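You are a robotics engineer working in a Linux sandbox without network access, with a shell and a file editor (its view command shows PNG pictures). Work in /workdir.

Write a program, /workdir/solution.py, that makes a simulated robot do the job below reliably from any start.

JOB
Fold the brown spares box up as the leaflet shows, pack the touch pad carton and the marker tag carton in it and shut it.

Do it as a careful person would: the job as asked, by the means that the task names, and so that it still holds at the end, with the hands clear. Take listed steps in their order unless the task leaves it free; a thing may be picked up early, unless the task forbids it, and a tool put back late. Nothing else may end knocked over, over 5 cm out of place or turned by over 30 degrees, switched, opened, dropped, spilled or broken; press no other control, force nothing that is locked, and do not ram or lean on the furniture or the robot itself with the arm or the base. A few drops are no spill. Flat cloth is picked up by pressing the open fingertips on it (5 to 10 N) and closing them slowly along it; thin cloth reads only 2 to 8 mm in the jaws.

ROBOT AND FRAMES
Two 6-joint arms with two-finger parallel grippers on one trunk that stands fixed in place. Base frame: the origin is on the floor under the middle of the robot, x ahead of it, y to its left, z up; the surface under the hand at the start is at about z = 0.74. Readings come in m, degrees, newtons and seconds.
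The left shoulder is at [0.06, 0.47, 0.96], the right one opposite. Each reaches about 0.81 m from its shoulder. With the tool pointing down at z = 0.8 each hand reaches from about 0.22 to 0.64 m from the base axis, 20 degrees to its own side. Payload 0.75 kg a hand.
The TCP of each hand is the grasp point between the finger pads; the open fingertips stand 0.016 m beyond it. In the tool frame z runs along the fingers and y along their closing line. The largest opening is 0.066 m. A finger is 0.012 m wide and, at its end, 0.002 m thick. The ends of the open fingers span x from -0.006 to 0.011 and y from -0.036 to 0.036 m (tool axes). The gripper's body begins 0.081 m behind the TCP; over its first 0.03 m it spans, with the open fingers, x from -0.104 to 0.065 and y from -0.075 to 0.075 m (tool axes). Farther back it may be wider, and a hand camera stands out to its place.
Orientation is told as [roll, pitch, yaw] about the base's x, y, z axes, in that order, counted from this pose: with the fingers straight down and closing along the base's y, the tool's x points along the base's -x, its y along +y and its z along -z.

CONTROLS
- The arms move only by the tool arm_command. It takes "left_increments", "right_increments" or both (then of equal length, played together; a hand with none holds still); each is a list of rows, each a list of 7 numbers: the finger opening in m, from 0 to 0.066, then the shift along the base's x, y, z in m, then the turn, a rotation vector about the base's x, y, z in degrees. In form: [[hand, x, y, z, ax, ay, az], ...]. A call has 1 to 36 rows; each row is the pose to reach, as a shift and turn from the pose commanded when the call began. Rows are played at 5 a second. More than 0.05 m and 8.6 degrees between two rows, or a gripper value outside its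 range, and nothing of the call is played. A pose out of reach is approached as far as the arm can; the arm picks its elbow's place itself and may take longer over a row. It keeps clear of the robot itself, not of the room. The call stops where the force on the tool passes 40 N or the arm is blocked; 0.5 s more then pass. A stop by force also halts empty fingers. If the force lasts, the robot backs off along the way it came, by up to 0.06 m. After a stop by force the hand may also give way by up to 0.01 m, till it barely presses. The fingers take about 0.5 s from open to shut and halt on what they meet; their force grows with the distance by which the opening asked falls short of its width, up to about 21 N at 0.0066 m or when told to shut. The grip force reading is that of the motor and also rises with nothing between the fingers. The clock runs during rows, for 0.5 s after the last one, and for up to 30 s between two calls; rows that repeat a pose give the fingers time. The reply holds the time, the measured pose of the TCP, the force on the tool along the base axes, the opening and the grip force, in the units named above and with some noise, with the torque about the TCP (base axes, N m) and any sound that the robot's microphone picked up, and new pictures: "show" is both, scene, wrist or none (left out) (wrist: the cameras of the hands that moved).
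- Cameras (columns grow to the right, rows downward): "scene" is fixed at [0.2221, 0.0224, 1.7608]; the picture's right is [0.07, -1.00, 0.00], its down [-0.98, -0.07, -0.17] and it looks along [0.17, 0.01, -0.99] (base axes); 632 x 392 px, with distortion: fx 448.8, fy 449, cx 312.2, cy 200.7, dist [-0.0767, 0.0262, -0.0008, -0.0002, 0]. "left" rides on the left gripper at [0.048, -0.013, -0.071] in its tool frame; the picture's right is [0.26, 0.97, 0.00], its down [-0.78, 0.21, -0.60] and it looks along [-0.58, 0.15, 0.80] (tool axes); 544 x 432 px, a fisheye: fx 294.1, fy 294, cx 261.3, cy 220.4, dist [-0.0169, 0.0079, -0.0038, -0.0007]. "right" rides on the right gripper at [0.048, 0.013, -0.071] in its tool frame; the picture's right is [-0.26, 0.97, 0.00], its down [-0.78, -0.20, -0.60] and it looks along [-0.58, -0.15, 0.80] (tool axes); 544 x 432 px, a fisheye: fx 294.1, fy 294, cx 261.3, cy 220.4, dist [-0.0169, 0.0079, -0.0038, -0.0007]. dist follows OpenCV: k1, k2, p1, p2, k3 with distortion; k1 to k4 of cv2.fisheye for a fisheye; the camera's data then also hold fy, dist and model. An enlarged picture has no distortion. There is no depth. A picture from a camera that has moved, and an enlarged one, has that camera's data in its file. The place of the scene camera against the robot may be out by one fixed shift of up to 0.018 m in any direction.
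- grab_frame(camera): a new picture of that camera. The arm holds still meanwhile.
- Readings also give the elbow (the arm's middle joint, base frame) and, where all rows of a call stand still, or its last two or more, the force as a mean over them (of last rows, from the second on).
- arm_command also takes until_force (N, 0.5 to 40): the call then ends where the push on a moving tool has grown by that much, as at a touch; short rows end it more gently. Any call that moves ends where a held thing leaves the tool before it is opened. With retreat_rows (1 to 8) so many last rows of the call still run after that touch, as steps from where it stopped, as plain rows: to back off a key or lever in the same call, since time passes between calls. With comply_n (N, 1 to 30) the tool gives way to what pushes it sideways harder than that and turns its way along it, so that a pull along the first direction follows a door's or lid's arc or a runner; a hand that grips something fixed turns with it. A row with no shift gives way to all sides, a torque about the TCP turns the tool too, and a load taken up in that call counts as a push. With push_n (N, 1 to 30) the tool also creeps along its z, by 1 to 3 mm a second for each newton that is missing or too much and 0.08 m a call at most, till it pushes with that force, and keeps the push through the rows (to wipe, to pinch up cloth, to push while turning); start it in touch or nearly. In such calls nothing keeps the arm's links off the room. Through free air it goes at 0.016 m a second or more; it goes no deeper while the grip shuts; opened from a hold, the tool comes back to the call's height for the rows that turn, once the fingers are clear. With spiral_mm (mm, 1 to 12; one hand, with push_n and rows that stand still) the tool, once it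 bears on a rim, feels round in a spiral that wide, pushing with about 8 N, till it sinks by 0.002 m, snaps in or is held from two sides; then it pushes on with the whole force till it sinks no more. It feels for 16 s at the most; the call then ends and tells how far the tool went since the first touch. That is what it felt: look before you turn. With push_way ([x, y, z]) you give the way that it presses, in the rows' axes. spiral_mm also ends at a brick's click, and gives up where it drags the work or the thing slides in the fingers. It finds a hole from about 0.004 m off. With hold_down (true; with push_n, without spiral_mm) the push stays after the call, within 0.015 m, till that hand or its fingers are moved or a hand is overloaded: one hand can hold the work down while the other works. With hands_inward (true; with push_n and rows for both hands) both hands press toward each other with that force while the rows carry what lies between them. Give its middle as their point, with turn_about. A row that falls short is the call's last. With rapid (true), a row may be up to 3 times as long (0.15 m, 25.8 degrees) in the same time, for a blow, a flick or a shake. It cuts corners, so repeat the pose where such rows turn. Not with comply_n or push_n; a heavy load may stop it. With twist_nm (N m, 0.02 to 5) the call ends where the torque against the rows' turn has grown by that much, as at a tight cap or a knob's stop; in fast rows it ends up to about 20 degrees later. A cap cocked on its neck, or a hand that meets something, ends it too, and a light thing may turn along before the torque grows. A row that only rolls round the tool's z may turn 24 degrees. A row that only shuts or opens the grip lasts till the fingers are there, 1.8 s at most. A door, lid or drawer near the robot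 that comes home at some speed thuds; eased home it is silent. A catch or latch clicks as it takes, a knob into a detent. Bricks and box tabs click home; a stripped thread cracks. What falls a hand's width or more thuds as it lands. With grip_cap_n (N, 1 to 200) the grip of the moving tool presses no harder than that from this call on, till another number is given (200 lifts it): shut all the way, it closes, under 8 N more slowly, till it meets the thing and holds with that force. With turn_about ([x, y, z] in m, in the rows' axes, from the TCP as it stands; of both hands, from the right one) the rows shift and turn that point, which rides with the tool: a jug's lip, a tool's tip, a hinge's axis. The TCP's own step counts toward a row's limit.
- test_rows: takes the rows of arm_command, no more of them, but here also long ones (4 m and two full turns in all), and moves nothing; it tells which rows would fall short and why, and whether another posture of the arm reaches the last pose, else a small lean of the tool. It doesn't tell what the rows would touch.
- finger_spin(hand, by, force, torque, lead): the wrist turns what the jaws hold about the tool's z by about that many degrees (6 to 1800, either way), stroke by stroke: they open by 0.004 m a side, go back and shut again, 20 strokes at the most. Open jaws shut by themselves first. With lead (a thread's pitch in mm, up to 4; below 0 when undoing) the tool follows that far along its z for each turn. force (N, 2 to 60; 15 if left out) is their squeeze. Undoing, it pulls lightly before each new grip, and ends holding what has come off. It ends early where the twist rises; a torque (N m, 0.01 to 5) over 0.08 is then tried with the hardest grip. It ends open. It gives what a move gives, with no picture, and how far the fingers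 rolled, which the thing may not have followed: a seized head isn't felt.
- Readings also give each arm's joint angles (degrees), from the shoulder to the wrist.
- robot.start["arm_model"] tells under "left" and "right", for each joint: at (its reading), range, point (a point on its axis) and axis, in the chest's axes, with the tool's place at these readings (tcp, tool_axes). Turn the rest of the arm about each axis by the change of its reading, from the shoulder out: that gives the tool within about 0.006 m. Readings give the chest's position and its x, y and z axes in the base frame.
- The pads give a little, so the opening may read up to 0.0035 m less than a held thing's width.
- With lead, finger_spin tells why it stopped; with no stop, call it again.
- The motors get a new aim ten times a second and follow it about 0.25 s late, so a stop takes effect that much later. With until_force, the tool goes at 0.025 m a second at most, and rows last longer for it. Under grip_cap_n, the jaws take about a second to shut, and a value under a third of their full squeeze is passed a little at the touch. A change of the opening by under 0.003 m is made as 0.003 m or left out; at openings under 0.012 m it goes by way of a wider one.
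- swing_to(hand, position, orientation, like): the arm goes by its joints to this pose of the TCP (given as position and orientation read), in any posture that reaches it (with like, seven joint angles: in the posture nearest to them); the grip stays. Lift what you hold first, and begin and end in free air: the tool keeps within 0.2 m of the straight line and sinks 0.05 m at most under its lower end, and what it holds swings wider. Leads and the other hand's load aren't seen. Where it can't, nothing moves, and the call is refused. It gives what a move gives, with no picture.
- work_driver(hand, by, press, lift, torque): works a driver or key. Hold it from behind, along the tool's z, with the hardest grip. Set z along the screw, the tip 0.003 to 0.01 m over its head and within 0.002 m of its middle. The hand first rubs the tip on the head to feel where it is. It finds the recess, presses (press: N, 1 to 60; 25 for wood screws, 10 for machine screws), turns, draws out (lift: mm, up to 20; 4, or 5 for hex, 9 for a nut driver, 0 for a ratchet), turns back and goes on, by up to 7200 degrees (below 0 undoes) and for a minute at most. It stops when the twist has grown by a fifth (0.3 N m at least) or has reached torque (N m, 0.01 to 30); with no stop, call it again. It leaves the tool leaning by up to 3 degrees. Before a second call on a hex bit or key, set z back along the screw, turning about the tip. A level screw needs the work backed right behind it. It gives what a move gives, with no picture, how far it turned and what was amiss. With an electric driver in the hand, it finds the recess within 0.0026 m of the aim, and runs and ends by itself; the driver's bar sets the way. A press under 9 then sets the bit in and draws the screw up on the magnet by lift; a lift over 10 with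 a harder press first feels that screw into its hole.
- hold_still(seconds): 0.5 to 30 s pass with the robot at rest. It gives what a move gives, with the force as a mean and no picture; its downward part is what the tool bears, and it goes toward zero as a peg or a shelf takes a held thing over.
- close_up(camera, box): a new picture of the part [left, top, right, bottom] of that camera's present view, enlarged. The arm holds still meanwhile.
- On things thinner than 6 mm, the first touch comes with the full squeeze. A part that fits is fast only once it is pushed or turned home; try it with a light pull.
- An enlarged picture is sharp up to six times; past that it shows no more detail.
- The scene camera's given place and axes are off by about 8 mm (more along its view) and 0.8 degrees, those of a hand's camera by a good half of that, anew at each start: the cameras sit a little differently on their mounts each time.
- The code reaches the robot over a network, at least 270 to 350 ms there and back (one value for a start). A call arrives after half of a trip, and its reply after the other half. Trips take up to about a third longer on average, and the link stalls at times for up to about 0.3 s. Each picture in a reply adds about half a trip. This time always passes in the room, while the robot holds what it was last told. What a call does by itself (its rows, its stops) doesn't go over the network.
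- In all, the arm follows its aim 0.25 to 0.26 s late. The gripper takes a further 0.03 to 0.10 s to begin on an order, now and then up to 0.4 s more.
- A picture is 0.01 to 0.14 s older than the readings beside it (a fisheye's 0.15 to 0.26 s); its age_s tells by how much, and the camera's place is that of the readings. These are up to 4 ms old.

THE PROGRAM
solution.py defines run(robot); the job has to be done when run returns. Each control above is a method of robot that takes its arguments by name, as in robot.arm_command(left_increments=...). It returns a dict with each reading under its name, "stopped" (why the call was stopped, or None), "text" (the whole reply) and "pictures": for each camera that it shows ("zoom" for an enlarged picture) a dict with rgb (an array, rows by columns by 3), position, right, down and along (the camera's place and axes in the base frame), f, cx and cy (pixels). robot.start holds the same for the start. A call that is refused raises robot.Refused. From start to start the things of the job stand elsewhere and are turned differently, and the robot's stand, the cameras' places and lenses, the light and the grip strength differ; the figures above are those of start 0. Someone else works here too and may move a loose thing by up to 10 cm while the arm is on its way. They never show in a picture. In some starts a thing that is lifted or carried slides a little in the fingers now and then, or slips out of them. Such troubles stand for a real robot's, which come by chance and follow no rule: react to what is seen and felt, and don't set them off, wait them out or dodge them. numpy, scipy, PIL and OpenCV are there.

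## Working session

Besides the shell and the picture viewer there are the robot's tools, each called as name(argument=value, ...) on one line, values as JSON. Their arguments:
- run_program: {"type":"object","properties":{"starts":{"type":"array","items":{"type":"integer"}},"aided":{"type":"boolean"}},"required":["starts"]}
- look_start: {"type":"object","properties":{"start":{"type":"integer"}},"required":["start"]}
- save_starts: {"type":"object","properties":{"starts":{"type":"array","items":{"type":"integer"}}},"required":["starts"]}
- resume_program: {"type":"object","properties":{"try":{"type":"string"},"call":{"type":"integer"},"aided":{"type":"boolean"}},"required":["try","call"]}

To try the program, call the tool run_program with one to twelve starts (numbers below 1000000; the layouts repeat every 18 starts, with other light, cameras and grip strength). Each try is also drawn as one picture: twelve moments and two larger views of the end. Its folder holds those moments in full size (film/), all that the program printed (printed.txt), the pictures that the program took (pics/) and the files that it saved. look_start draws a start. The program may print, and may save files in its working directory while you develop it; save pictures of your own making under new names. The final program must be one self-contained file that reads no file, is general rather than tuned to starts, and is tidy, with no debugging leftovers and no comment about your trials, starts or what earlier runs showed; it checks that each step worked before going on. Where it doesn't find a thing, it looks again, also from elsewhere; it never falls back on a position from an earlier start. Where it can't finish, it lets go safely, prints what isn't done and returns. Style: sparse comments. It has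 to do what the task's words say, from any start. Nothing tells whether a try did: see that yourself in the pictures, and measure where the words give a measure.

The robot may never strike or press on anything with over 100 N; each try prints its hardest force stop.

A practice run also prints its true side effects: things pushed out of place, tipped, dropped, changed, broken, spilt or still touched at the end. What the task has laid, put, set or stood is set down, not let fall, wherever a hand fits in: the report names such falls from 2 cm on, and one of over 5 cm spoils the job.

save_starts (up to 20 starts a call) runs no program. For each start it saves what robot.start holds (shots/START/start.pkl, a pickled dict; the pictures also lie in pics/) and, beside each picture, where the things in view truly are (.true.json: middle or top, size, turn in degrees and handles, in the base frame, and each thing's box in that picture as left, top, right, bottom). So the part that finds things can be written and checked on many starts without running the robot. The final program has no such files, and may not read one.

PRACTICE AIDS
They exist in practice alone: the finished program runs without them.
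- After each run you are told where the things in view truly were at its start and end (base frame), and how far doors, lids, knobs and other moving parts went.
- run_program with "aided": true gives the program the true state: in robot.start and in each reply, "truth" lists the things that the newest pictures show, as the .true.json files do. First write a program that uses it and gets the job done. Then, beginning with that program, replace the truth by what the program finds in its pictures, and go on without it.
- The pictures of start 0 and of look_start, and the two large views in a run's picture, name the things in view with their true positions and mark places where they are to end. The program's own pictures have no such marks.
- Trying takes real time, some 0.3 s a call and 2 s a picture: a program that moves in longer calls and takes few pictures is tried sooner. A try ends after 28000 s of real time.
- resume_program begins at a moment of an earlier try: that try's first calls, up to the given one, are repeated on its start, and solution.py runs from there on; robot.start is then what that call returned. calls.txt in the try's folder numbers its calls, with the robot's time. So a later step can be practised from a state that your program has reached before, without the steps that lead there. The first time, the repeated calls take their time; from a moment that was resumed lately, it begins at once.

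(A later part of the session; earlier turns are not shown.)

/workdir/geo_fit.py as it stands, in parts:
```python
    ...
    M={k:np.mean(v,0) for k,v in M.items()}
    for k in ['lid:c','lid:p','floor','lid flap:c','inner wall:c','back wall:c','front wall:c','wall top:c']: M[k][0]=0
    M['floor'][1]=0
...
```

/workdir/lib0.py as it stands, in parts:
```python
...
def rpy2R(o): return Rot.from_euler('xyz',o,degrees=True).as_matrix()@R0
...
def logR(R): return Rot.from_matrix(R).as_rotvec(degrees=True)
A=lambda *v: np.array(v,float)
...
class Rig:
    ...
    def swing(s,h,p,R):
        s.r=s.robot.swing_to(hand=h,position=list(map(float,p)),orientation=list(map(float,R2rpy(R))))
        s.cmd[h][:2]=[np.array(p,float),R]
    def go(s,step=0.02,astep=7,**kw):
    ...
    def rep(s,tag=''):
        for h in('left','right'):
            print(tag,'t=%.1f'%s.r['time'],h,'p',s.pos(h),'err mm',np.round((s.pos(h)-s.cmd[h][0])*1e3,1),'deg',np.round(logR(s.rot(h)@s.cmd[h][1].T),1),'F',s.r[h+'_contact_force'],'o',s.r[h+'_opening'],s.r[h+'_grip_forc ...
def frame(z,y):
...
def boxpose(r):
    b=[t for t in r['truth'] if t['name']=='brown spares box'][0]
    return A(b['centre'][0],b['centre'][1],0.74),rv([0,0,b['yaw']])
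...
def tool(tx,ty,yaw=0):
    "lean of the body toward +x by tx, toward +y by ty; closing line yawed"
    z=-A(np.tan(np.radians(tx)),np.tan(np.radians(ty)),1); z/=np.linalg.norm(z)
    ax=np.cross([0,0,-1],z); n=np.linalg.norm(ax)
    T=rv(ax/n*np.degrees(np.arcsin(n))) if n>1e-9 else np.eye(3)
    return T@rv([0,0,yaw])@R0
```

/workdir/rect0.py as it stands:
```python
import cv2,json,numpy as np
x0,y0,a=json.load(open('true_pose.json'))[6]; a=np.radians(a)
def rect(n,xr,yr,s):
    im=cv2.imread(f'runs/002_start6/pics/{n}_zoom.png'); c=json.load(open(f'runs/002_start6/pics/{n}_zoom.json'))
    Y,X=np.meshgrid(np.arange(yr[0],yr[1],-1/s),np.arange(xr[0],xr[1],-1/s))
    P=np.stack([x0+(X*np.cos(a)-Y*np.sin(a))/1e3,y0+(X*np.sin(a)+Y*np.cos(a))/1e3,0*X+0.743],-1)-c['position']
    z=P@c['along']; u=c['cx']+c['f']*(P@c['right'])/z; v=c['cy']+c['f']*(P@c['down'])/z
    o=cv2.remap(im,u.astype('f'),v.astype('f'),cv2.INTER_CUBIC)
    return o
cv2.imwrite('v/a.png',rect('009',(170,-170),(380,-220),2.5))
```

View /workdir/v/a.png

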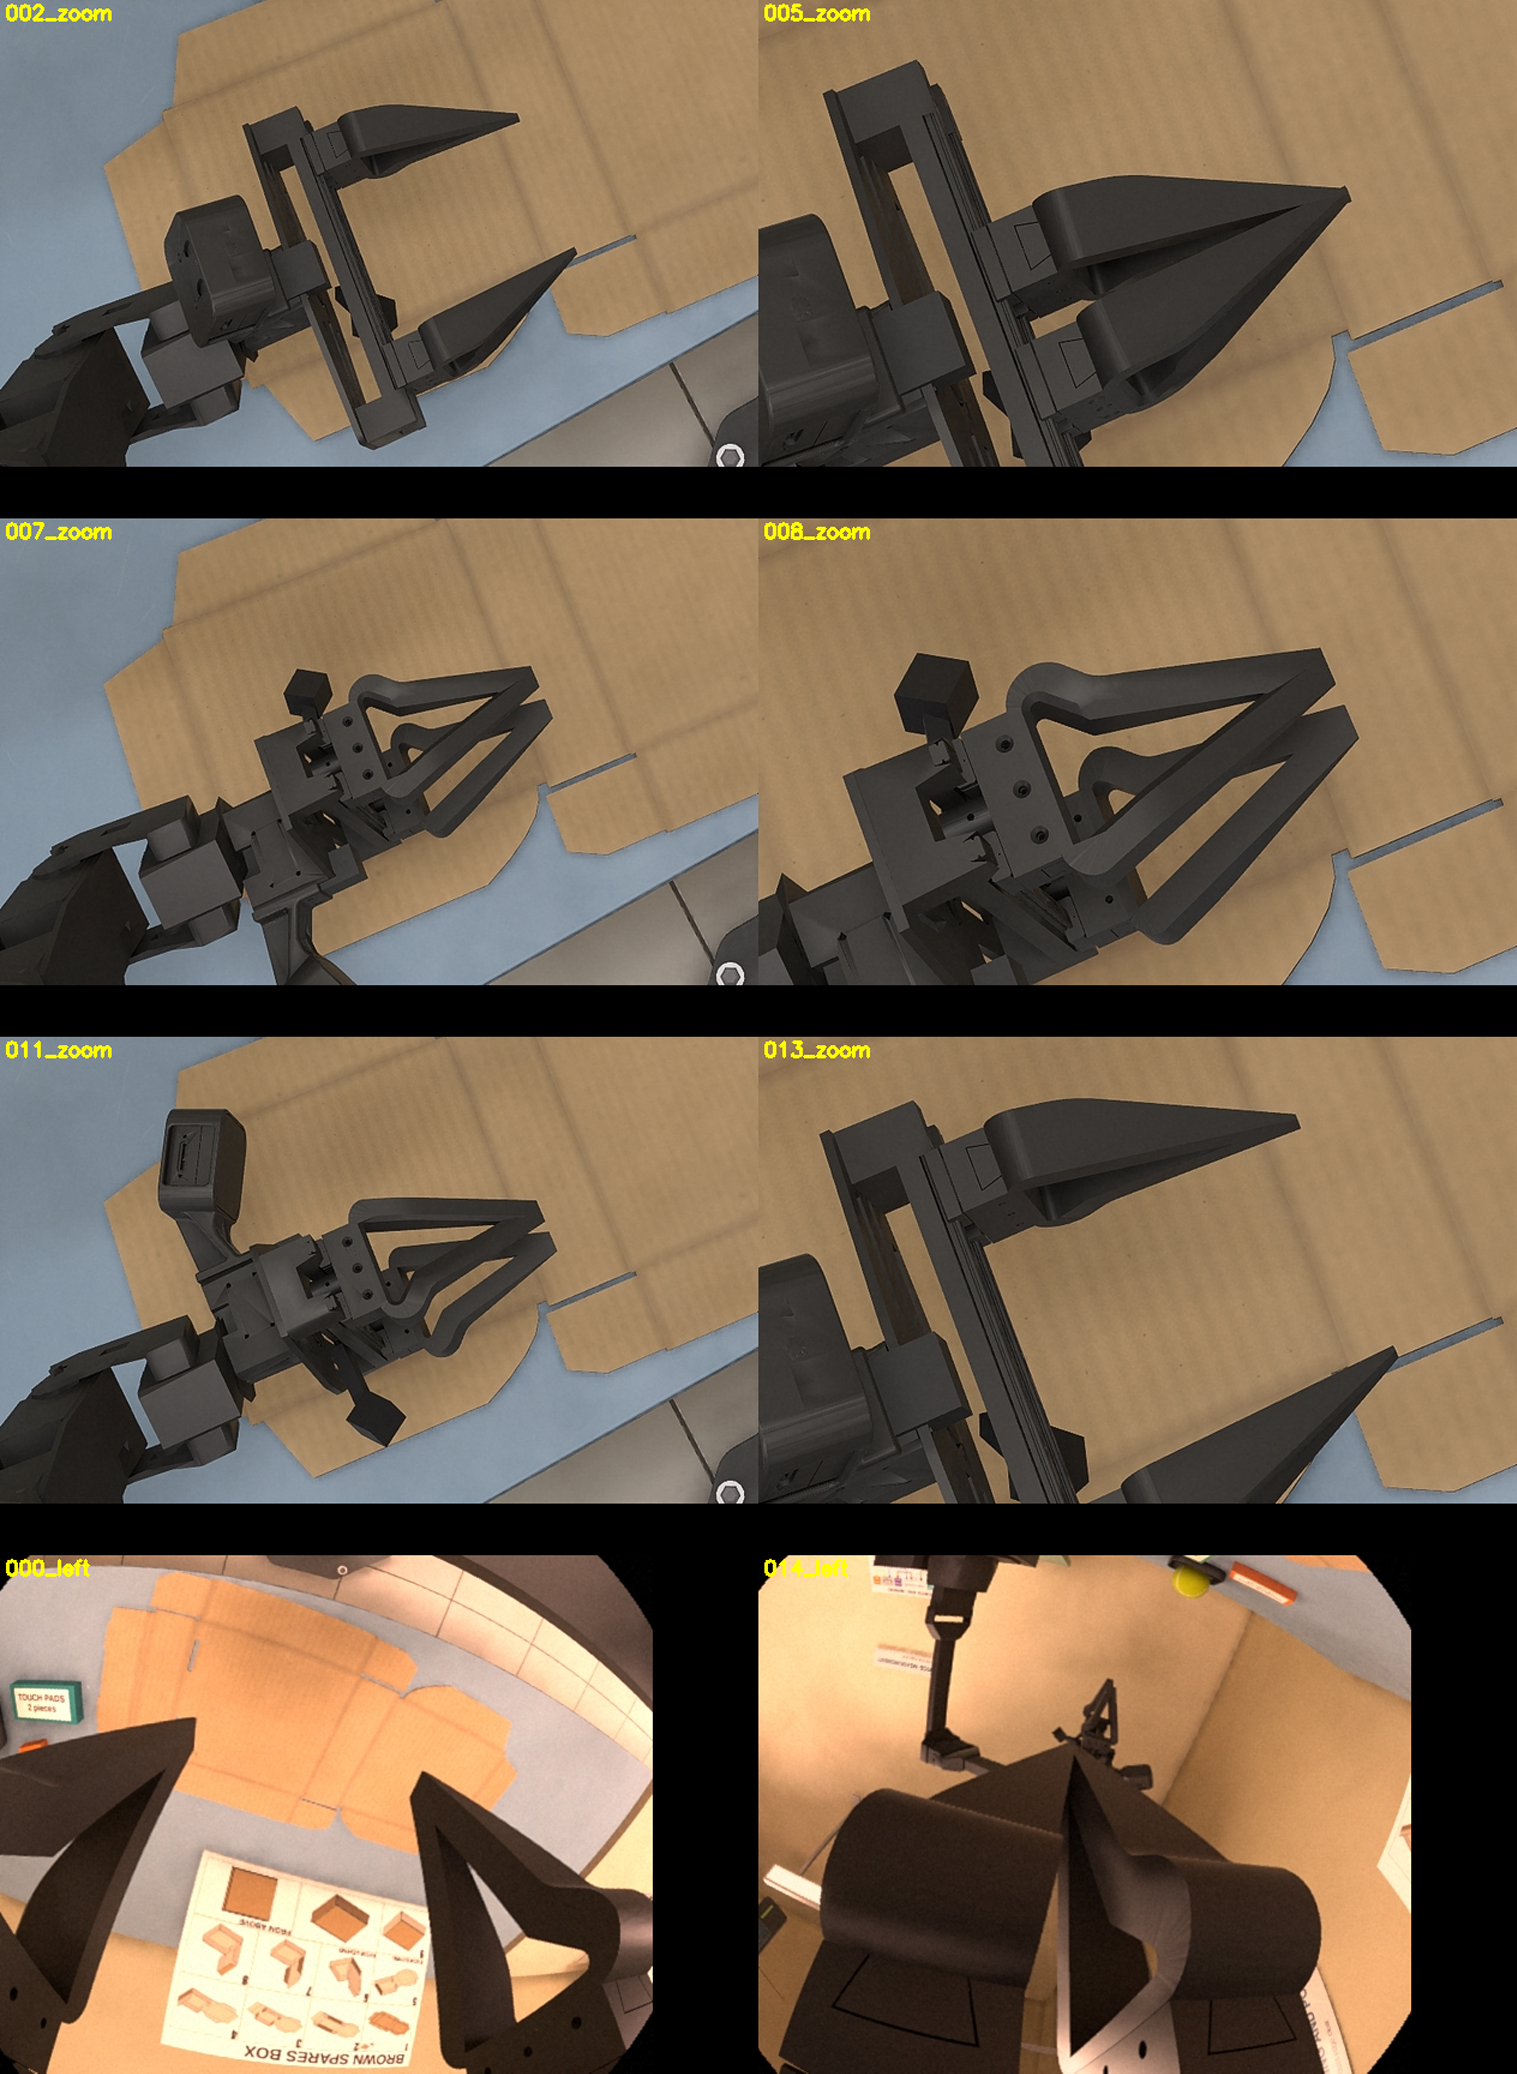

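```bash
cd /workdir; rm -f v/a.png; sed -i "s/'lid flap:c',//" geo_fit.py; python3 geo_fit.py; python3 rect0.py
```

```text
back wall:c [  0.  115.8]; back wall:p [ 0.1 91.6]; floor [0. 0.]; front wall:c [   0.  -115.9]; front wall:p [  0.2 -91.6]; inner wall:c [   0.  -170.3]; inner wall:h [-1.000e-01 -1.858e+02]; inner wall:p [   0.  -146.5]; left back ear:c [-110.4  115.1]; left back ear:h [-100.9  135.5]; left back ear:p [-111.2   88.1]; left front ear:c [-110.5 -117.5]; left front ear:h [-100.8 -140.3]; left front ear:p [-111.3  -88.3]; left lid wing:c [-100.8  229.4]; left lid wing:h [-113.9  240.4]; left lid wing:p [-82.  226.4]; left side:c [-1.107e+02 -1.000e-01]; left side:p [-86.5  -0.1]; lid:c [  0.  226.2]; lid:p [  0.  139.7]; right back ear:c [110.3 115. ]; right back ear:h [106.2 135.7]; right back ear:p [111.2  88.1]; right front ear:c [ 110.6 -117.6]; right front ear:h [ 106.4 -140.2]; right front ear:p [111.4 -88.3]; right lid wing:c [100.4 229. ]; right lid wing:h [113.8 240.2]; right lid wing:p [ 81.6 226.3]; right side:c [ 1.107e+02 -1.000e-01]; right side:p [86.5 -0.1]; wall top:c [   0.  -143.2]; wall top:p [   0.  -139.6]; [[ 3.5320e-01  9.0000e-02  7.1397e+00]
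 [ 4.0190e-01  6.0000e-04 -5.9107e+00]]
```

View /workdir/v/a.png

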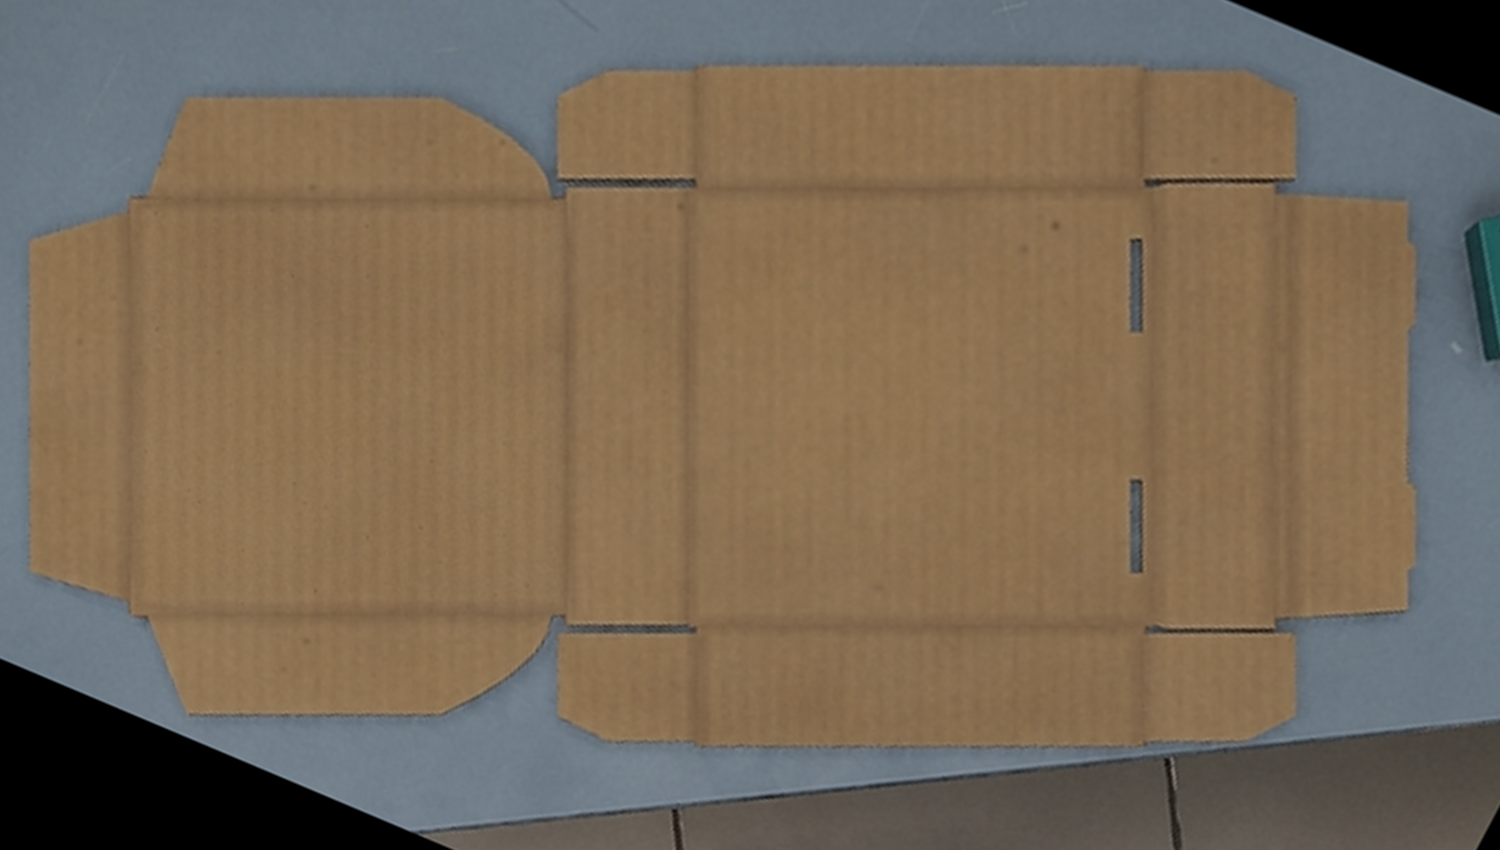

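```bash
cd /workdir
cat >> lib0.py <<'EOF'
SIGN={'left':1,'right':-1}
def _ry(a): c,s=np.cos(a),np.sin(a); return np.array([[c,0,s],[0,1,0],[-s,0,c]])
def _rz(a): c,s=np.cos(a),np.sin(a); return np.array([[c,-s,0],[s,c,0],[0,0,1]])
UP=A(0.06,0,0.3); L2=0.3; L3=0.1997
def fk(h,q,full=False):
    s=SIGN[h]; q=np.radians(q); S=A(0.06,0.47*s,0.96)
    R1=_rz(-s*q[0]); R2=R1@_ry(q[1]); E=S+R2@UP; R3=R2@_ry(q[2]); W=E+R3[:,2]*L2
    R4=R3@_rz(-s*q[3]); R5=R4@_ry(q[4]); R6=R5@_rz(-s*q[5]); p=W+R6[:,2]*L3
    if full: return p,R6,[S,S,E,W,W,W],[-s*R1[:,2],R2[:,1],R3[:,1],-s*R4[:,2],R5[:,1],-s*R6[:,2]]
    return p,R6
def ik(h,p,R,flip=False):
    s=SIGN[h]; d=p-R[:,2]*L3-A(0.06,0.47*s,0.96); L1=np.linalg.norm(UP); off=np.arctan2(UP[0],UP[2])
    yaw=np.arctan2(d[1],d[0]); r=np.hypot(d[0],d[1]); D=np.linalg.norm(d)
    if D>=L1+L2: return None
    b=np.arccos((D*D-L1*L1-L2*L2)/(2*L1*L2))
    a=np.arctan2(r,d[2])-np.arctan2(L2*np.sin(b),L1+L2*np.cos(b))
    q1,q2=a-off,b+off
    M=(_rz(yaw)@_ry(q1+q2)).T@R
    sg=-1 if flip else 1
    q4=sg*np.arccos(np.clip(M[2,2],-1,1)); q3=np.arctan2(sg*M[1,2],sg*M[0,2]); q5=np.arctan2(sg*M[2,1],-sg*M[2,0])
    return np.degrees([-s*yaw,q1,q2,-s*q3,q4,-s*q5])
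def joints(r,h): return A(*r[h+'_joint angles'])[[0,1,3,4,5,6]]
EOF
cat > e3.py <<'EOF'
import pickle
def run(robot):
    g=Rig(robot); rng=np.random.default_rng(1)
    o,B=boxpose(robot.start); log=[]
    park={'left':(A(0.3,0.35,0.95),tool(0,10,-30)),'right':(A(0.3,-0.35,0.95),tool(0,-10,30))}
    for h in park: g.swing(h,*park[h])
    for h in park:
        s=SIGN[h]
        for k in range(14):
            while 1:
                R=tool(rng.uniform(-35,25),s*rng.uniform(-5,40),-s*rng.uniform(-10,110)); p=o+A(rng.uniform(-.1,.1),s*rng.uniform(-0.03,.2),rng.uniform(0.07,0.13))
                q=ik(h,p,R)
                if q is not None and q[1]<62 and q[2]>25 and 15<q[4]<115 and abs(q[3])<100 and abs(q[5])<160 and p[0]>0.33: break
            g.go(step=0.035,**{h:[(p,R),(p,R)]}); log.append((h,g.cmd[h][0],g.cmd[h][1],{k:v for k,v in g.r.items()}))
            for j in range(6):
                q=q+rng.normal(size=6)*rng.choice([0.3,1.0])*A(1,1,1,2,2,2)
                p,R=fk(h,q)
                g.go(**{h:[(p,R),(p,R),(p,R)]},**({'show':'wrist'} if j==5 else {})); log.append((h,g.cmd[h][0],g.cmd[h][1],dict(g.r)))
        g.go(**{h:[park[h]]})
    pickle.dump(log,open('log.pkl','wb'))
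EOF
cat lib0.py e3.py > solution.py; python3 -c "
from lib0 import *
import pickle
for i in (0,5,14):
  r=pickle.load(open(f'shots/{i}/start.pkl','rb'))
  for h in SIGN:
    q=A(*r['arm_model'][h]['at'])[[0,1,3,4,5,6]]; p,R=fk(h,q); print((p-r[h+'_position'])*1e3,logR(R@rpy2R(r[h+'_orientation']).T),ik(h,p,R)-q)
"
```

```text
[ 0.0208 -0.2884 -0.0944] [ 0.0255  0.0779 -0.0216] [ 0. -0.  0.  0. -0.  0.]
[ 0.2963  0.2849 -0.0394] [0.009  0.0599 0.1137] [ 0.  0. -0.  0.  0.  0.]
[ 0.1168 -0.2111 -0.0584] [-0.0035  0.0081 -0.0215] [-0. -0.  0.  0. -0.  0.]
[0.4371 0.3104 0.1028] [-0.0316  0.0125  0.0809] [-0.  0. -0.  0.  0. -0.]
[ 0.1563 -0.2264  0.0419] [ 0.0026 -0.0037 -0.031 ] [-0. -0.  0. -0.  0. -0.]
[ 0.139   0.3045 -0.1732] [-0.0466  0.0522  0.0582] [ 0. -0.  0. -0. -0.  0.]
```

run_program(starts=[0,9], aided=true)

```text
start 0: the program ran to its end; ended at 341 s after 200 calls; force stops 0; side effects: none; picture: runs/005_start0/film.png
truly, at the start (base frame, m): brown spares box middle [0.353, 0.09, 0.741], turned 7.0 degrees; touch pad carton middle [0.399, -0.21, 0.749], turned 90.0 degrees; brown spares box inside top [0.353, 0.092, 0.743], turned 7.0 degrees; marker tag carton middle [0.566, -0.256, 0.749], turned 21.0 degrees; tennis ball middle [0.31, -0.326, 0.777], turned -84.0 degrees; brown spares box inner wall middle [0.374, -0.079, 0.741], turned to 0.0 degrees (shut 90.0, open 0.0); brown spares box wall top middle [0.371, -0.052, 0.741], turned to -0.0 degrees (shut 90.0, open 0.0); small black dish middle [0.31, -0.326, 0.75], turned -84.0 degrees; brown spares box front wall middle [0.368, -0.025, 0.741], turned to -0.0 degrees (shut 90.0, open 0.0); brown spares box left front ear middle [0.258, -0.04, 0.741], turned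 to -0.0 degrees (shut 90.0, open 0.0); brown spares box right front ear middle [0.477, -0.013, 0.741], turned to -0.0 degrees (shut 90.0, open 0.0); brown spares box left side middle [0.243, 0.076, 0.741], turned to 0.0 degrees (shut 90.0, open 0.0); brown spares box left back ear middle [0.229, 0.19, 0.741], turned to 0.0 degrees (shut 90.0, open 0.0); brown spares box back wall middle [0.339, 0.205, 0.741], turned to -0.0 degrees (shut 90.0, open 0.0); brown spares box right side middle [0.463, 0.104, 0.741], turned to 0.0 degrees (shut 90.0, open 0.0); brown spares box right back ear middle [0.448, 0.218, 0.741], turned to 0.0 degrees (shut 90.0, open 0.0)
truly, at the end (base frame, m): brown spares box middle [0.353, 0.09, 0.741], turned 7.0 degrees; touch pad carton middle [0.399, -0.21, 0.749], turned 90.0 degrees; brown spares box inside top [0.353, 0.092, 0.743], turned 7.0 degrees; marker tag carton middle [0.566, -0.256, 0.749], turned 21.0 degrees; tennis ball middle [0.31, -0.326, 0.777], turned -84.0 degrees; small black dish middle [0.31, -0.326, 0.75], turned -84.0 degrees; brown spares box lid middle [0.325, 0.314, 0.741], turned to 0.0 degrees (shut 90.0, open 0.0); brown spares box lid flap middle [0.312, 0.42, 0.741], turned to 0.0 degrees (shut 90.0, open 0.0); brown spares box left lid wing middle [0.225, 0.305, 0.741], turned to 0.0 degrees (shut 90.0, open 0.0); brown spares box right lid wing middle [0.424, 0.33, 0.741], turned to 0.0 degrees (shut 90.0, open 0.0); brown spares box back wall middle [0.339, 0.205, 0.741], turned to -0.0 degrees (shut 90.0, open 0.0); brown spares box left back ear middle [0.229, 0.19, 0.741], turned to 0.0 degrees (shut 90.0, open 0.0); brown spares box right back ear middle [0.448, 0.218, 0.741], turned to 0.0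 degrees (shut 90.0, open 0.0); brown spares box inner wall middle [0.374, -0.079, 0.741], turned to 0.0 degrees (shut 90.0, open 0.0); brown spares box left side middle [0.243, 0.076, 0.741], turned to 0.0 degrees (shut 90.0, open 0.0); brown spares box right side middle [0.463, 0.104, 0.741], turned to 0.0 degrees (shut 90.0, open 0.0)
truly, parts that move: brown spares box inner wall turns from 90 (shut) to 0 (open) degrees: 0 at the start, 0 to 0 on the way, 0 at the end; brown spares box wall top turns from 90 (shut) to 0 (open) degrees: -0 at the start, -0 to -0 on the way, -0 at the end; brown spares box front wall turns from 90 (shut) to 0 (open) degrees: -0 at the start, -0 to -0 on the way, -0 at the end; brown spares box left front ear turns from 90 (shut) to 0 (open) degrees: -0 at the start, -0 to -0 on the way, -0 at the end; brown spares box right front ear turns from 90 (shut) to 0 (open) degrees: -0 at the start, -0 to -0 on the way, -0 at the end; brown spares box left side turns from 90 (shut) to 0 (open) degrees: 0 at the start, 0 to 0 on the way, 0 at the end; brown spares box left back ear turns from 90 (shut) to 0 (open) degrees: 0 at the start, 0 to 0 on the way, 0 at the end; brown spares box back wall turns from 90 (shut) to 0 (open) degrees: -0 at the start, -0 to -0 on the way, -0 at the end

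start 9: the program ran to its end; ended at 335 s after 200 calls; force stops 0; side effects: none; picture: runs/005_start9/film.png
truly, at the start (base frame, m): brown spares box middle [0.418, -0.004, 0.741], turned 13.0 degrees; touch pad carton middle [0.392, -0.257, 0.749], turned -103.0 degrees; brown spares box inside top [0.418, -0.002, 0.743], turned 13.0 degrees; marker tag carton middle [0.531, -0.261, 0.749], turned 109.0 degrees; brown spares box left side middle [0.31, -0.028, 0.741], turned to 0.0 degrees (shut 90.0, open 0.0); brown spares box left back ear middle [0.285, 0.084, 0.741], turned to 0.0 degrees (shut 90.0, open 0.0); brown spares box back wall middle [0.392, 0.109, 0.741], turned to -0.0 degrees (shut 90.0, open 0.0); brown spares box left front ear middle [0.336, -0.143, 0.741], turned to -0.0 degrees (shut 90.0, open 0.0); brown spares box front wall middle [0.443, -0.117, 0.741], turned to -0.0 degrees (shut 90.0, open 0.0); brown spares box right side middle [0.526, 0.021, 0.741], turned to 0.0 degrees (shut 90.0, open 0.0); brown spares box wall top middle [0.45, -0.143, 0.741], turned to -0.0 degrees (shut 90.0, open 0.0); brown spares box right back ear middle [0.5, 0.133, 0.741], turned to 0.0 degrees (shut 90.0, open 0.0); brown spares box inner wall middle [0.455, -0.17, 0.741], turned to 0.0 degrees (shut 90.0, open 0.0); brown spares box left lid wing middle [0.269, 0.198, 0.741], turned to 0.0 degrees (shut 90.0, open 0.0); brown spares box lid middle [0.368, 0.217, 0.741], turned to 0.0 degrees (shut 90.0, open 0.0); brown spares box right front ear middle [0.552, -0.094, 0.741], turned to -0.0 degrees (shut 90.0, open 0.0)
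truly, at the end (base frame, m): brown spares box middle [0.412, 0.003, 0.741], turned 13.0 degrees; touch pad carton middle [0.392, -0.257, 0.749], turned -103.0 degrees; brown spares box inside top [0.412, 0.005, 0.743], turned 13.0 degrees; marker tag carton middle [0.531, -0.261, 0.749], turned 109.0 degrees; brown spares box lid flap middle [0.338, 0.327, 0.741], turned to 0.0 degrees (shut 90.0, open 0.0); brown spares box lid middle [0.362, 0.223, 0.742], turned to -0.0 degrees (shut 90.0, open 0.0); brown spares box left lid wing middle [0.263, 0.204, 0.742], turned to 0.0 degrees (shut 90.0, open 0.0); tennis ball middle [0.458, -0.449, 0.777], turned -122.0 degrees; small black dish middle [0.458, -0.449, 0.75], turned -122.0 degrees; brown spares box right lid wing middle [0.459, 0.249, 0.742], turned to 0.0 degrees (shut 90.0, open 0.0); brown spares box left front ear middle [0.331, -0.136, 0.742], turned to 0.4 degrees (shut 90.0, open 0.0); brown spares box inner wall middle [0.45, -0.163, 0.742], turned to -0.0 degrees (shut 90.0, open 0.0); brown spares box back wall middle [0.386, 0.116, 0.742], turned to 0.0 degrees (shut 90.0, open 0.0); brown spares box wall top middle [0.444, -0.137, 0.742], turned to 0.0 degrees (shut 90.0, open 0.0); brown spares box left back ear middle [0.279, 0.091, 0.742], turned to 0.2 degrees (shut 90.0, open 0.0); brown spares box front wall middle [0.438, -0.11, 0.742], turned to 0.3 degrees (shut 90.0, open 0.0)
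truly, parts that move: brown spares box left side turns from 90 (shut) to 0 (open) degrees: 0 at the start, 0 to 0.2 on the way, 0.2 at the end; brown spares box left back ear turns from 90 (shut) to 0 (open) degrees: 0 at the start, 0 to 0.2 on the way, 0.2 at the end; brown spares box back wall turns from 90 (shut) to 0 (open) degrees: -0 at the start, -0 to 0.1 on the way, 0 at the end; brown spares box left front ear turns from 90 (shut) to 0 (open) degrees: -0 at the start, -0 to 0.4 on the way, 0.4 at the end; brown spares box front wall turns from 90 (shut) to 0 (open) degrees: -0 at the start, -0 to 0.4 on the way, 0.3 at the end; brown spares box right side turns from 90 (shut) to 0 (open) degrees: 0 at the start, 0 to 0.3 on the way, 0.3 at the end; brown spares box wall top turns from 90 (shut) to 0 (open) degrees: -0 at the start, -0 to -0 on the way, 0 at the end; brown spares box right back ear turns from 90 (shut) to 0 (open) degrees: 0 at the start, 0 to 0.2 on the way, 0.2 at the end
```

```bash
cd /workdir; cat runs/005_start*/printed.txt | head; cat > sysid.py <<'EOF'
from lib0 import *
import pickle,sys
from scipy.optimize import least_squares
def feats(h,q):
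    p,R,O,Z=fk(h,q,True); S,E,W=O[0],O[2],O[3]
    G=np.zeros((6,4))
    for j in range(6):
        tq=lambda v:np.cross(v,[0,0,-1])@Z[j]
        if j<2: G[j,0]=tq(E-S)
        if j<3: G[j,1]=tq(W-E)
        G[j,2]=tq(R[:,2]*0.1); G[j,3]=tq(-R[:,0]*0.1)
    return G
for run in sys.argv[1:]:
  log=pickle.load(open(f'runs/{run}/log.pkl','rb'))
  for h in SIGN:
    L=[l for l in log if l[0]==h]
    qc=np.array([ik(h,l[1],l[2]) for l in L]); qm=np.array([ik(h,A(*l[3][h+'_position']),rpy2R(l[3][h+'_orientation'])) for l in L]); qj=np.array([joints(l[3],h) for l in L])
    print(run,h,'ik-vs-read',(qm-qj).mean(0),(qm-qj).std(0))
    G=np.array([feats(h,q) for q in qj]); 
    for j in range(6):
        k=np.arange(len(L)); d=np.r_[0,np.diff(qj[:,j])]; m=(np.abs(d)>0.35)&(k%7>0)
        e=(qj-qc)[:,j]; cols=[c for c in range(4) if np.abs(G[:,j,c]).max()>1e-6]
        g=G[:,j,cols].sum(1)
        X=np.column_stack([np.ones(len(L)),-np.sign(d),G[:,j,cols],-np.sign(d)*np.abs(g)])[m]
        c=np.linalg.lstsq(X,e[m],rcond=None)[0]
        print('  j',j,m.sum(),np.round(c,2),'res',np.round((X@c-e[m]).std(),3),'meang',np.abs(g).mean().round(3),'stuck |d|',np.abs(d[~m&(k%7>0)]).mean().round(2))
EOF
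python3 sysid.py 005_start0 005_start9
```

```text
005_start0 left ik-vs-read [-0.0036 -0.0839  0.12    0.0584 -0.0494 -0.0051] [0.0358 0.0413 0.0535 0.0782 0.0587 0.0898]
  j 0 32 [-0.03  0.06  0.  ] res 0.131 meang 0.0 stuck |d| 0.11
  j 1 19 [-0.88 -0.16 -3.5  11.38 -2.45 -0.51  1.68] res 0.09 meang 0.492 stuck |d| 0.07
  j 2 29 [-0.82  0.71  4.3   0.85  2.9  -1.41] res 0.187 meang 0.31 stuck |d| 0.07
  j 3 52 [-0.08  0.04  2.7   0.05  1.08] res 0.242 meang 0.056 stuck |d| 0.12
  j 4 52 [ 0.01  0.15  2.73 -0.16  1.01] res 0.202 meang 0.053 stuck |d| 0.12
  j 5 54 [ 0.04  0.23 -1.4  -3.53] res 0.285 meang 0.032 stuck |d| 0.12
005_start0 right ik-vs-read [ 0.0074 -0.0951  0.1423 -0.0058 -0.0733  0.0593] [0.0334 0.0473 0.0746 0.0661 0.0669 0.0807]
  j 0 28 [-0.01  0.07  0.  ] res 0.086 meang 0.0 stuck |d| 0.09
  j 1 14 [ 0.23  1.53  9.94 -4.92 -1.55 -1.64 -1.16] res 0.092 meang 0.595 stuck |d| 0.05
  j 2 28 [ 1.58  0.84 -3.7  -0.03 -2.47 -1.24] res 0.237 meang 0.354 stuck |d| 0.09
  j 3 56 [-0.    0.13  4.13  1.7  -0.33] res 0.211 meang 0.039 stuck |d| 0.12
  j 4 48 [ 0.05  0.17  4.49 -0.37 -1.01] res 0.218 meang 0.078 stuck |d| 0.16
  j 5 55 [-0.02  0.18 -0.12 -2.47] res 0.234 meang 0.023 stuck |d| 0.12
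005_start9 left ik-vs-read [-0.0032 -0.0883  0.1203  0.0289 -0.0485  0.0178] [0.0339 0.0435 0.0688 0.0766 0.0699 0.0902]
  j 0 37 [-0.03  0.06  0.  ] res 0.111 meang 0.0 stuck |d| 0.09
  j 1 14 [ -0.46   1.74 -24.17  26.6   -3.95   4.41  -2.94] res 0.414 meang 0.59 stuck |d| 0.05
  j 2 25 [-0.15 -0.43  1.55  0.39 -0.93  2.02] res 0.33 meang 0.349 stuck |d| 0.08
  j 3 56 [ 0.01  0.09  4.82  0.68 -0.51] res 0.192 meang 0.057 stuck |d| 0.12
  j 4 50 [ 0.12  0.15  2.38 -0.56  0.2 ] res 0.252 meang 0.063 stuck |d| 0.1
  j 5 59 [-0.13  0.01  2.06  1.95] res 0.323 meang 0.029 stuck |d| 0.17
005_start9 right ik-vs-read [ 0.0002 -0.0908  0.1281  0.0106 -0.0566  0.0265] [0.0355 0.0457 0.0752 0.0777 0.0704 0.079 ]
  j 0 26 [0.02 0.05 0.  ] res 0.096 meang 0.0 stuck |d| 0.1
  j 1 19 [-0.26 -0.2   8.05 -2.18  6.52  3.35  1.87] res 0.126 meang 0.572 stuck |d| 0.05
  j 2 28 [-0.3   0.72  1.46  2.2   3.01 -1.59] res 0.301 meang 0.337 stuck |d| 0.1
  j 3 55 [-0.09  0.07  1.38  2.31  0.37] res 0.185 meang 0.066 stuck |d| 0.13
  j 4 43 [ 0.09  0.11  2.31 -1.06  1.92] res 0.205 meang 0.055 stuck |d| 0.1
  j 5 61 [-0.03  0.12 -0.22 -1.41] res 0.264 meang 0.019 stuck |d| 0.16
```

```bash
cd /workdir; cat > sysid2.py <<'EOF'
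from lib0 import *
import pickle,sys,cv2
UP[:]=[0.05955,0,0.3]
M=np.full((3*260,1400,3),255,np.uint8)
for ri,run in enumerate(['005_start0','005_start9']):
  log=pickle.load(open(f'runs/{run}/log.pkl','rb'))
  for hi,h in enumerate(SIGN):
    L=[l for l in log if l[0]==h]
    qc=np.array([ik(h,l[1],l[2]) for l in L]); qm=np.array([ik(h,A(*l[3][h+'_position']),rpy2R(l[3][h+'_orientation'])) for l in L]); qj=np.array([joints(l[3],h) for l in L])
    print((qm-qj).mean(0))
    if ri==0 and hi==0:
        for k in range(7,28): print(k%7,'dcmd',np.round(qc[k]-qc[k-1],1),'err',np.round(qj[k]-qc[k],2),'F',L[k][3][h+'_contact_force'])
    for j in range(6):
        ox,oy=350+700*(j%2),130+260*(j//2)
        cv2.line(M,(ox-330,oy),(ox+330,oy),(0,0,0)); cv2.line(M,(ox,oy-120),(ox,oy+120),(0,0,0))
        for t in (-1,1): cv2.line(M,(ox-330,oy+t*70),(ox+330,oy+t*70),(200,200,200))
        cv2.putText(M,'j%d'%j,(ox-330,oy-100),0,.6,(0,0,0))
        for k in range(1,len(L)):
            x=np.clip(qc[k,j]-qj[k-1,j],-4,4); y=qc[k,j]-qj[k,j]
            cv2.circle(M,(int(ox+x*80),int(oy-y*70)),2,[(255,0,0),(0,150,0),(0,0,255),(0,160,200)][ri*2+hi],-1)
cv2.imwrite('v/a.png',M)
EOF
rm -f v/a.png; python3 sysid2.py
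```

```text
[-0.0036 -0.002   0.021   0.0509 -0.0357  0.006 ]
0 dcmd [ -4.8 -12.4  11.2 -16.5  -1.8   9.9] err [-0.1   1.82 -0.47 -0.33  0.57  0.13] F [9.4, -3.0, -4.1]
1 dcmd [-0.8  0.7 -0.5  1.8 -2.1  1.8] err [-0.28  1.09  0.03 -0.29  0.51 -0.5 ] F [3.1, -1.3, -0.4]
2 dcmd [-1.2 -0.3  0.1  0.5 -2.  -2.2] err [-0.13  1.41  0.28  0.27  0.08 -0.58] F [8.3, -3.2, -3.3]
3 dcmd [ 0.1 -0.1  0.1  0.5 -1.   0.2] err [-0.19  1.45  0.21 -0.18  0.47 -0.34] F [7.0, -2.2, -2.4]
4 dcmd [-0.1 -0.2  0.2  0.2  0.5 -0.2] err [-0.1   1.59  0.18 -0.24 -0.17 -0.13] F [9.6, -3.7, -5.1]
5 dcmd [-1.5 -0.1 -0.4  1.6  0.4 -3.3] err [ 0.08  1.5   0.63 -0.29 -0.06  0.03] F [2.8, -2.2, -5.2]
6 dcmd [ 0.9  0.7 -0.6 -0.   0.9  0.9] err [-0.1   0.82  0.57 -0.49 -0.05  0.2 ] F [-4.3, 1.1, -1.4]
0 dcmd [ 17.    4.4 -13.  -30.3  17.4 -31. ] err [ 0.05  0.33  0.71 -0.23  0.01  0.22] F [-5.0, 4.0, 0.6]
1 dcmd [-0.   0.2  0.4  0.2 -0.5 -0.9] err [-0.01  0.33  0.35 -0.06  0.33  0.23] F [-2.5, 0.6, 3.9]
2 dcmd [-0.  -0.2  0.  -0.1  0.5  0. ] err [ 0.03  0.54  0.3   0.05 -0.18  0.21] F [1.2, -0.6, 1.6]
3 dcmd [ 0.  -0.7  0.5 -2.1  1.3  3. ] err [ 0.01  1.25  0.23 -0.18 -0.51  0.16] F [7.2, -4.7, -2.8]
4 dcmd [-2.5  0.6  2.5 -2.  -2.5  1.2] err [ 0.08  0.64  0.68  0.22 -0.21 -0.32] F [4.8, -3.0, 0.0]
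5 dcmd [-0.8 -0.5 -0.3  1.1 -0.8  0.6] err [ 0.02  1.14  1.03 -0.24  0.1  -0.37] F [0.7, 0.0, -2.3]
6 dcmd [-0.8 -0.3 -1.   0.  -2.2 -2.2] err [ 0.06  1.46  0.98 -0.06  0.05  0.11] F [0.4, -0.4, -4.6]
0 dcmd [ 16.4   3.7  -3.2 -35.   -5.4  59.8] err [-0.01  0.05  1.02  0.31 -0.41 -0.32] F [-5.6, 8.4, 1.3]
1 dcmd [ 0.4  0.3 -1.2  1.7 -1.2 -2.1] err [-0.13  0.47  0.68 -0.16  0.57  0.3 ] F [-5.8, 6.8, 1.5]
2 dcmd [ 0.6 -0.3 -0.1  1.  -0.7  0.1] err [-0.07  0.74  0.6  -0.13  0.58 -0.  ] F [-3.8, 5.5, 0.5]
3 dcmd [-2.1 -0.   0.9 -0.5 -1.3  0.5] err [-0.33  0.74  0.4   0.34  0.03 -0.46] F [3.2, -4.2, 0.8]
4 dcmd [ 0.7  2.   0.2 -1.2 -0.3 -0.1] err [-0.2   0.17  0.49  0.12 -0.01 -0.12] F [-0.7, 0.6, 3.6]
5 dcmd [ 0.1 -0.   0.2 -3.3  1.7 -1.2] err [-0.21  0.3   0.31  0.07 -0.37  0.23] F [-0.1, 0.2, 2.1]
6 dcmd [ 0.6  1.3  0.5  0.3 -1.9  5.7] err [-0.04  0.18  0.32 -0.06  0.09 -0.41] F [0.5, -1.5, 3.9]
[ 0.0074 -0.004   0.0312 -0.0065 -0.0556  0.0622]
[-0.0032  0.0023  0.0102  0.0236 -0.0318  0.0267]
[ 0.0002 -0.0004  0.0181  0.0077 -0.0393  0.0326]
```

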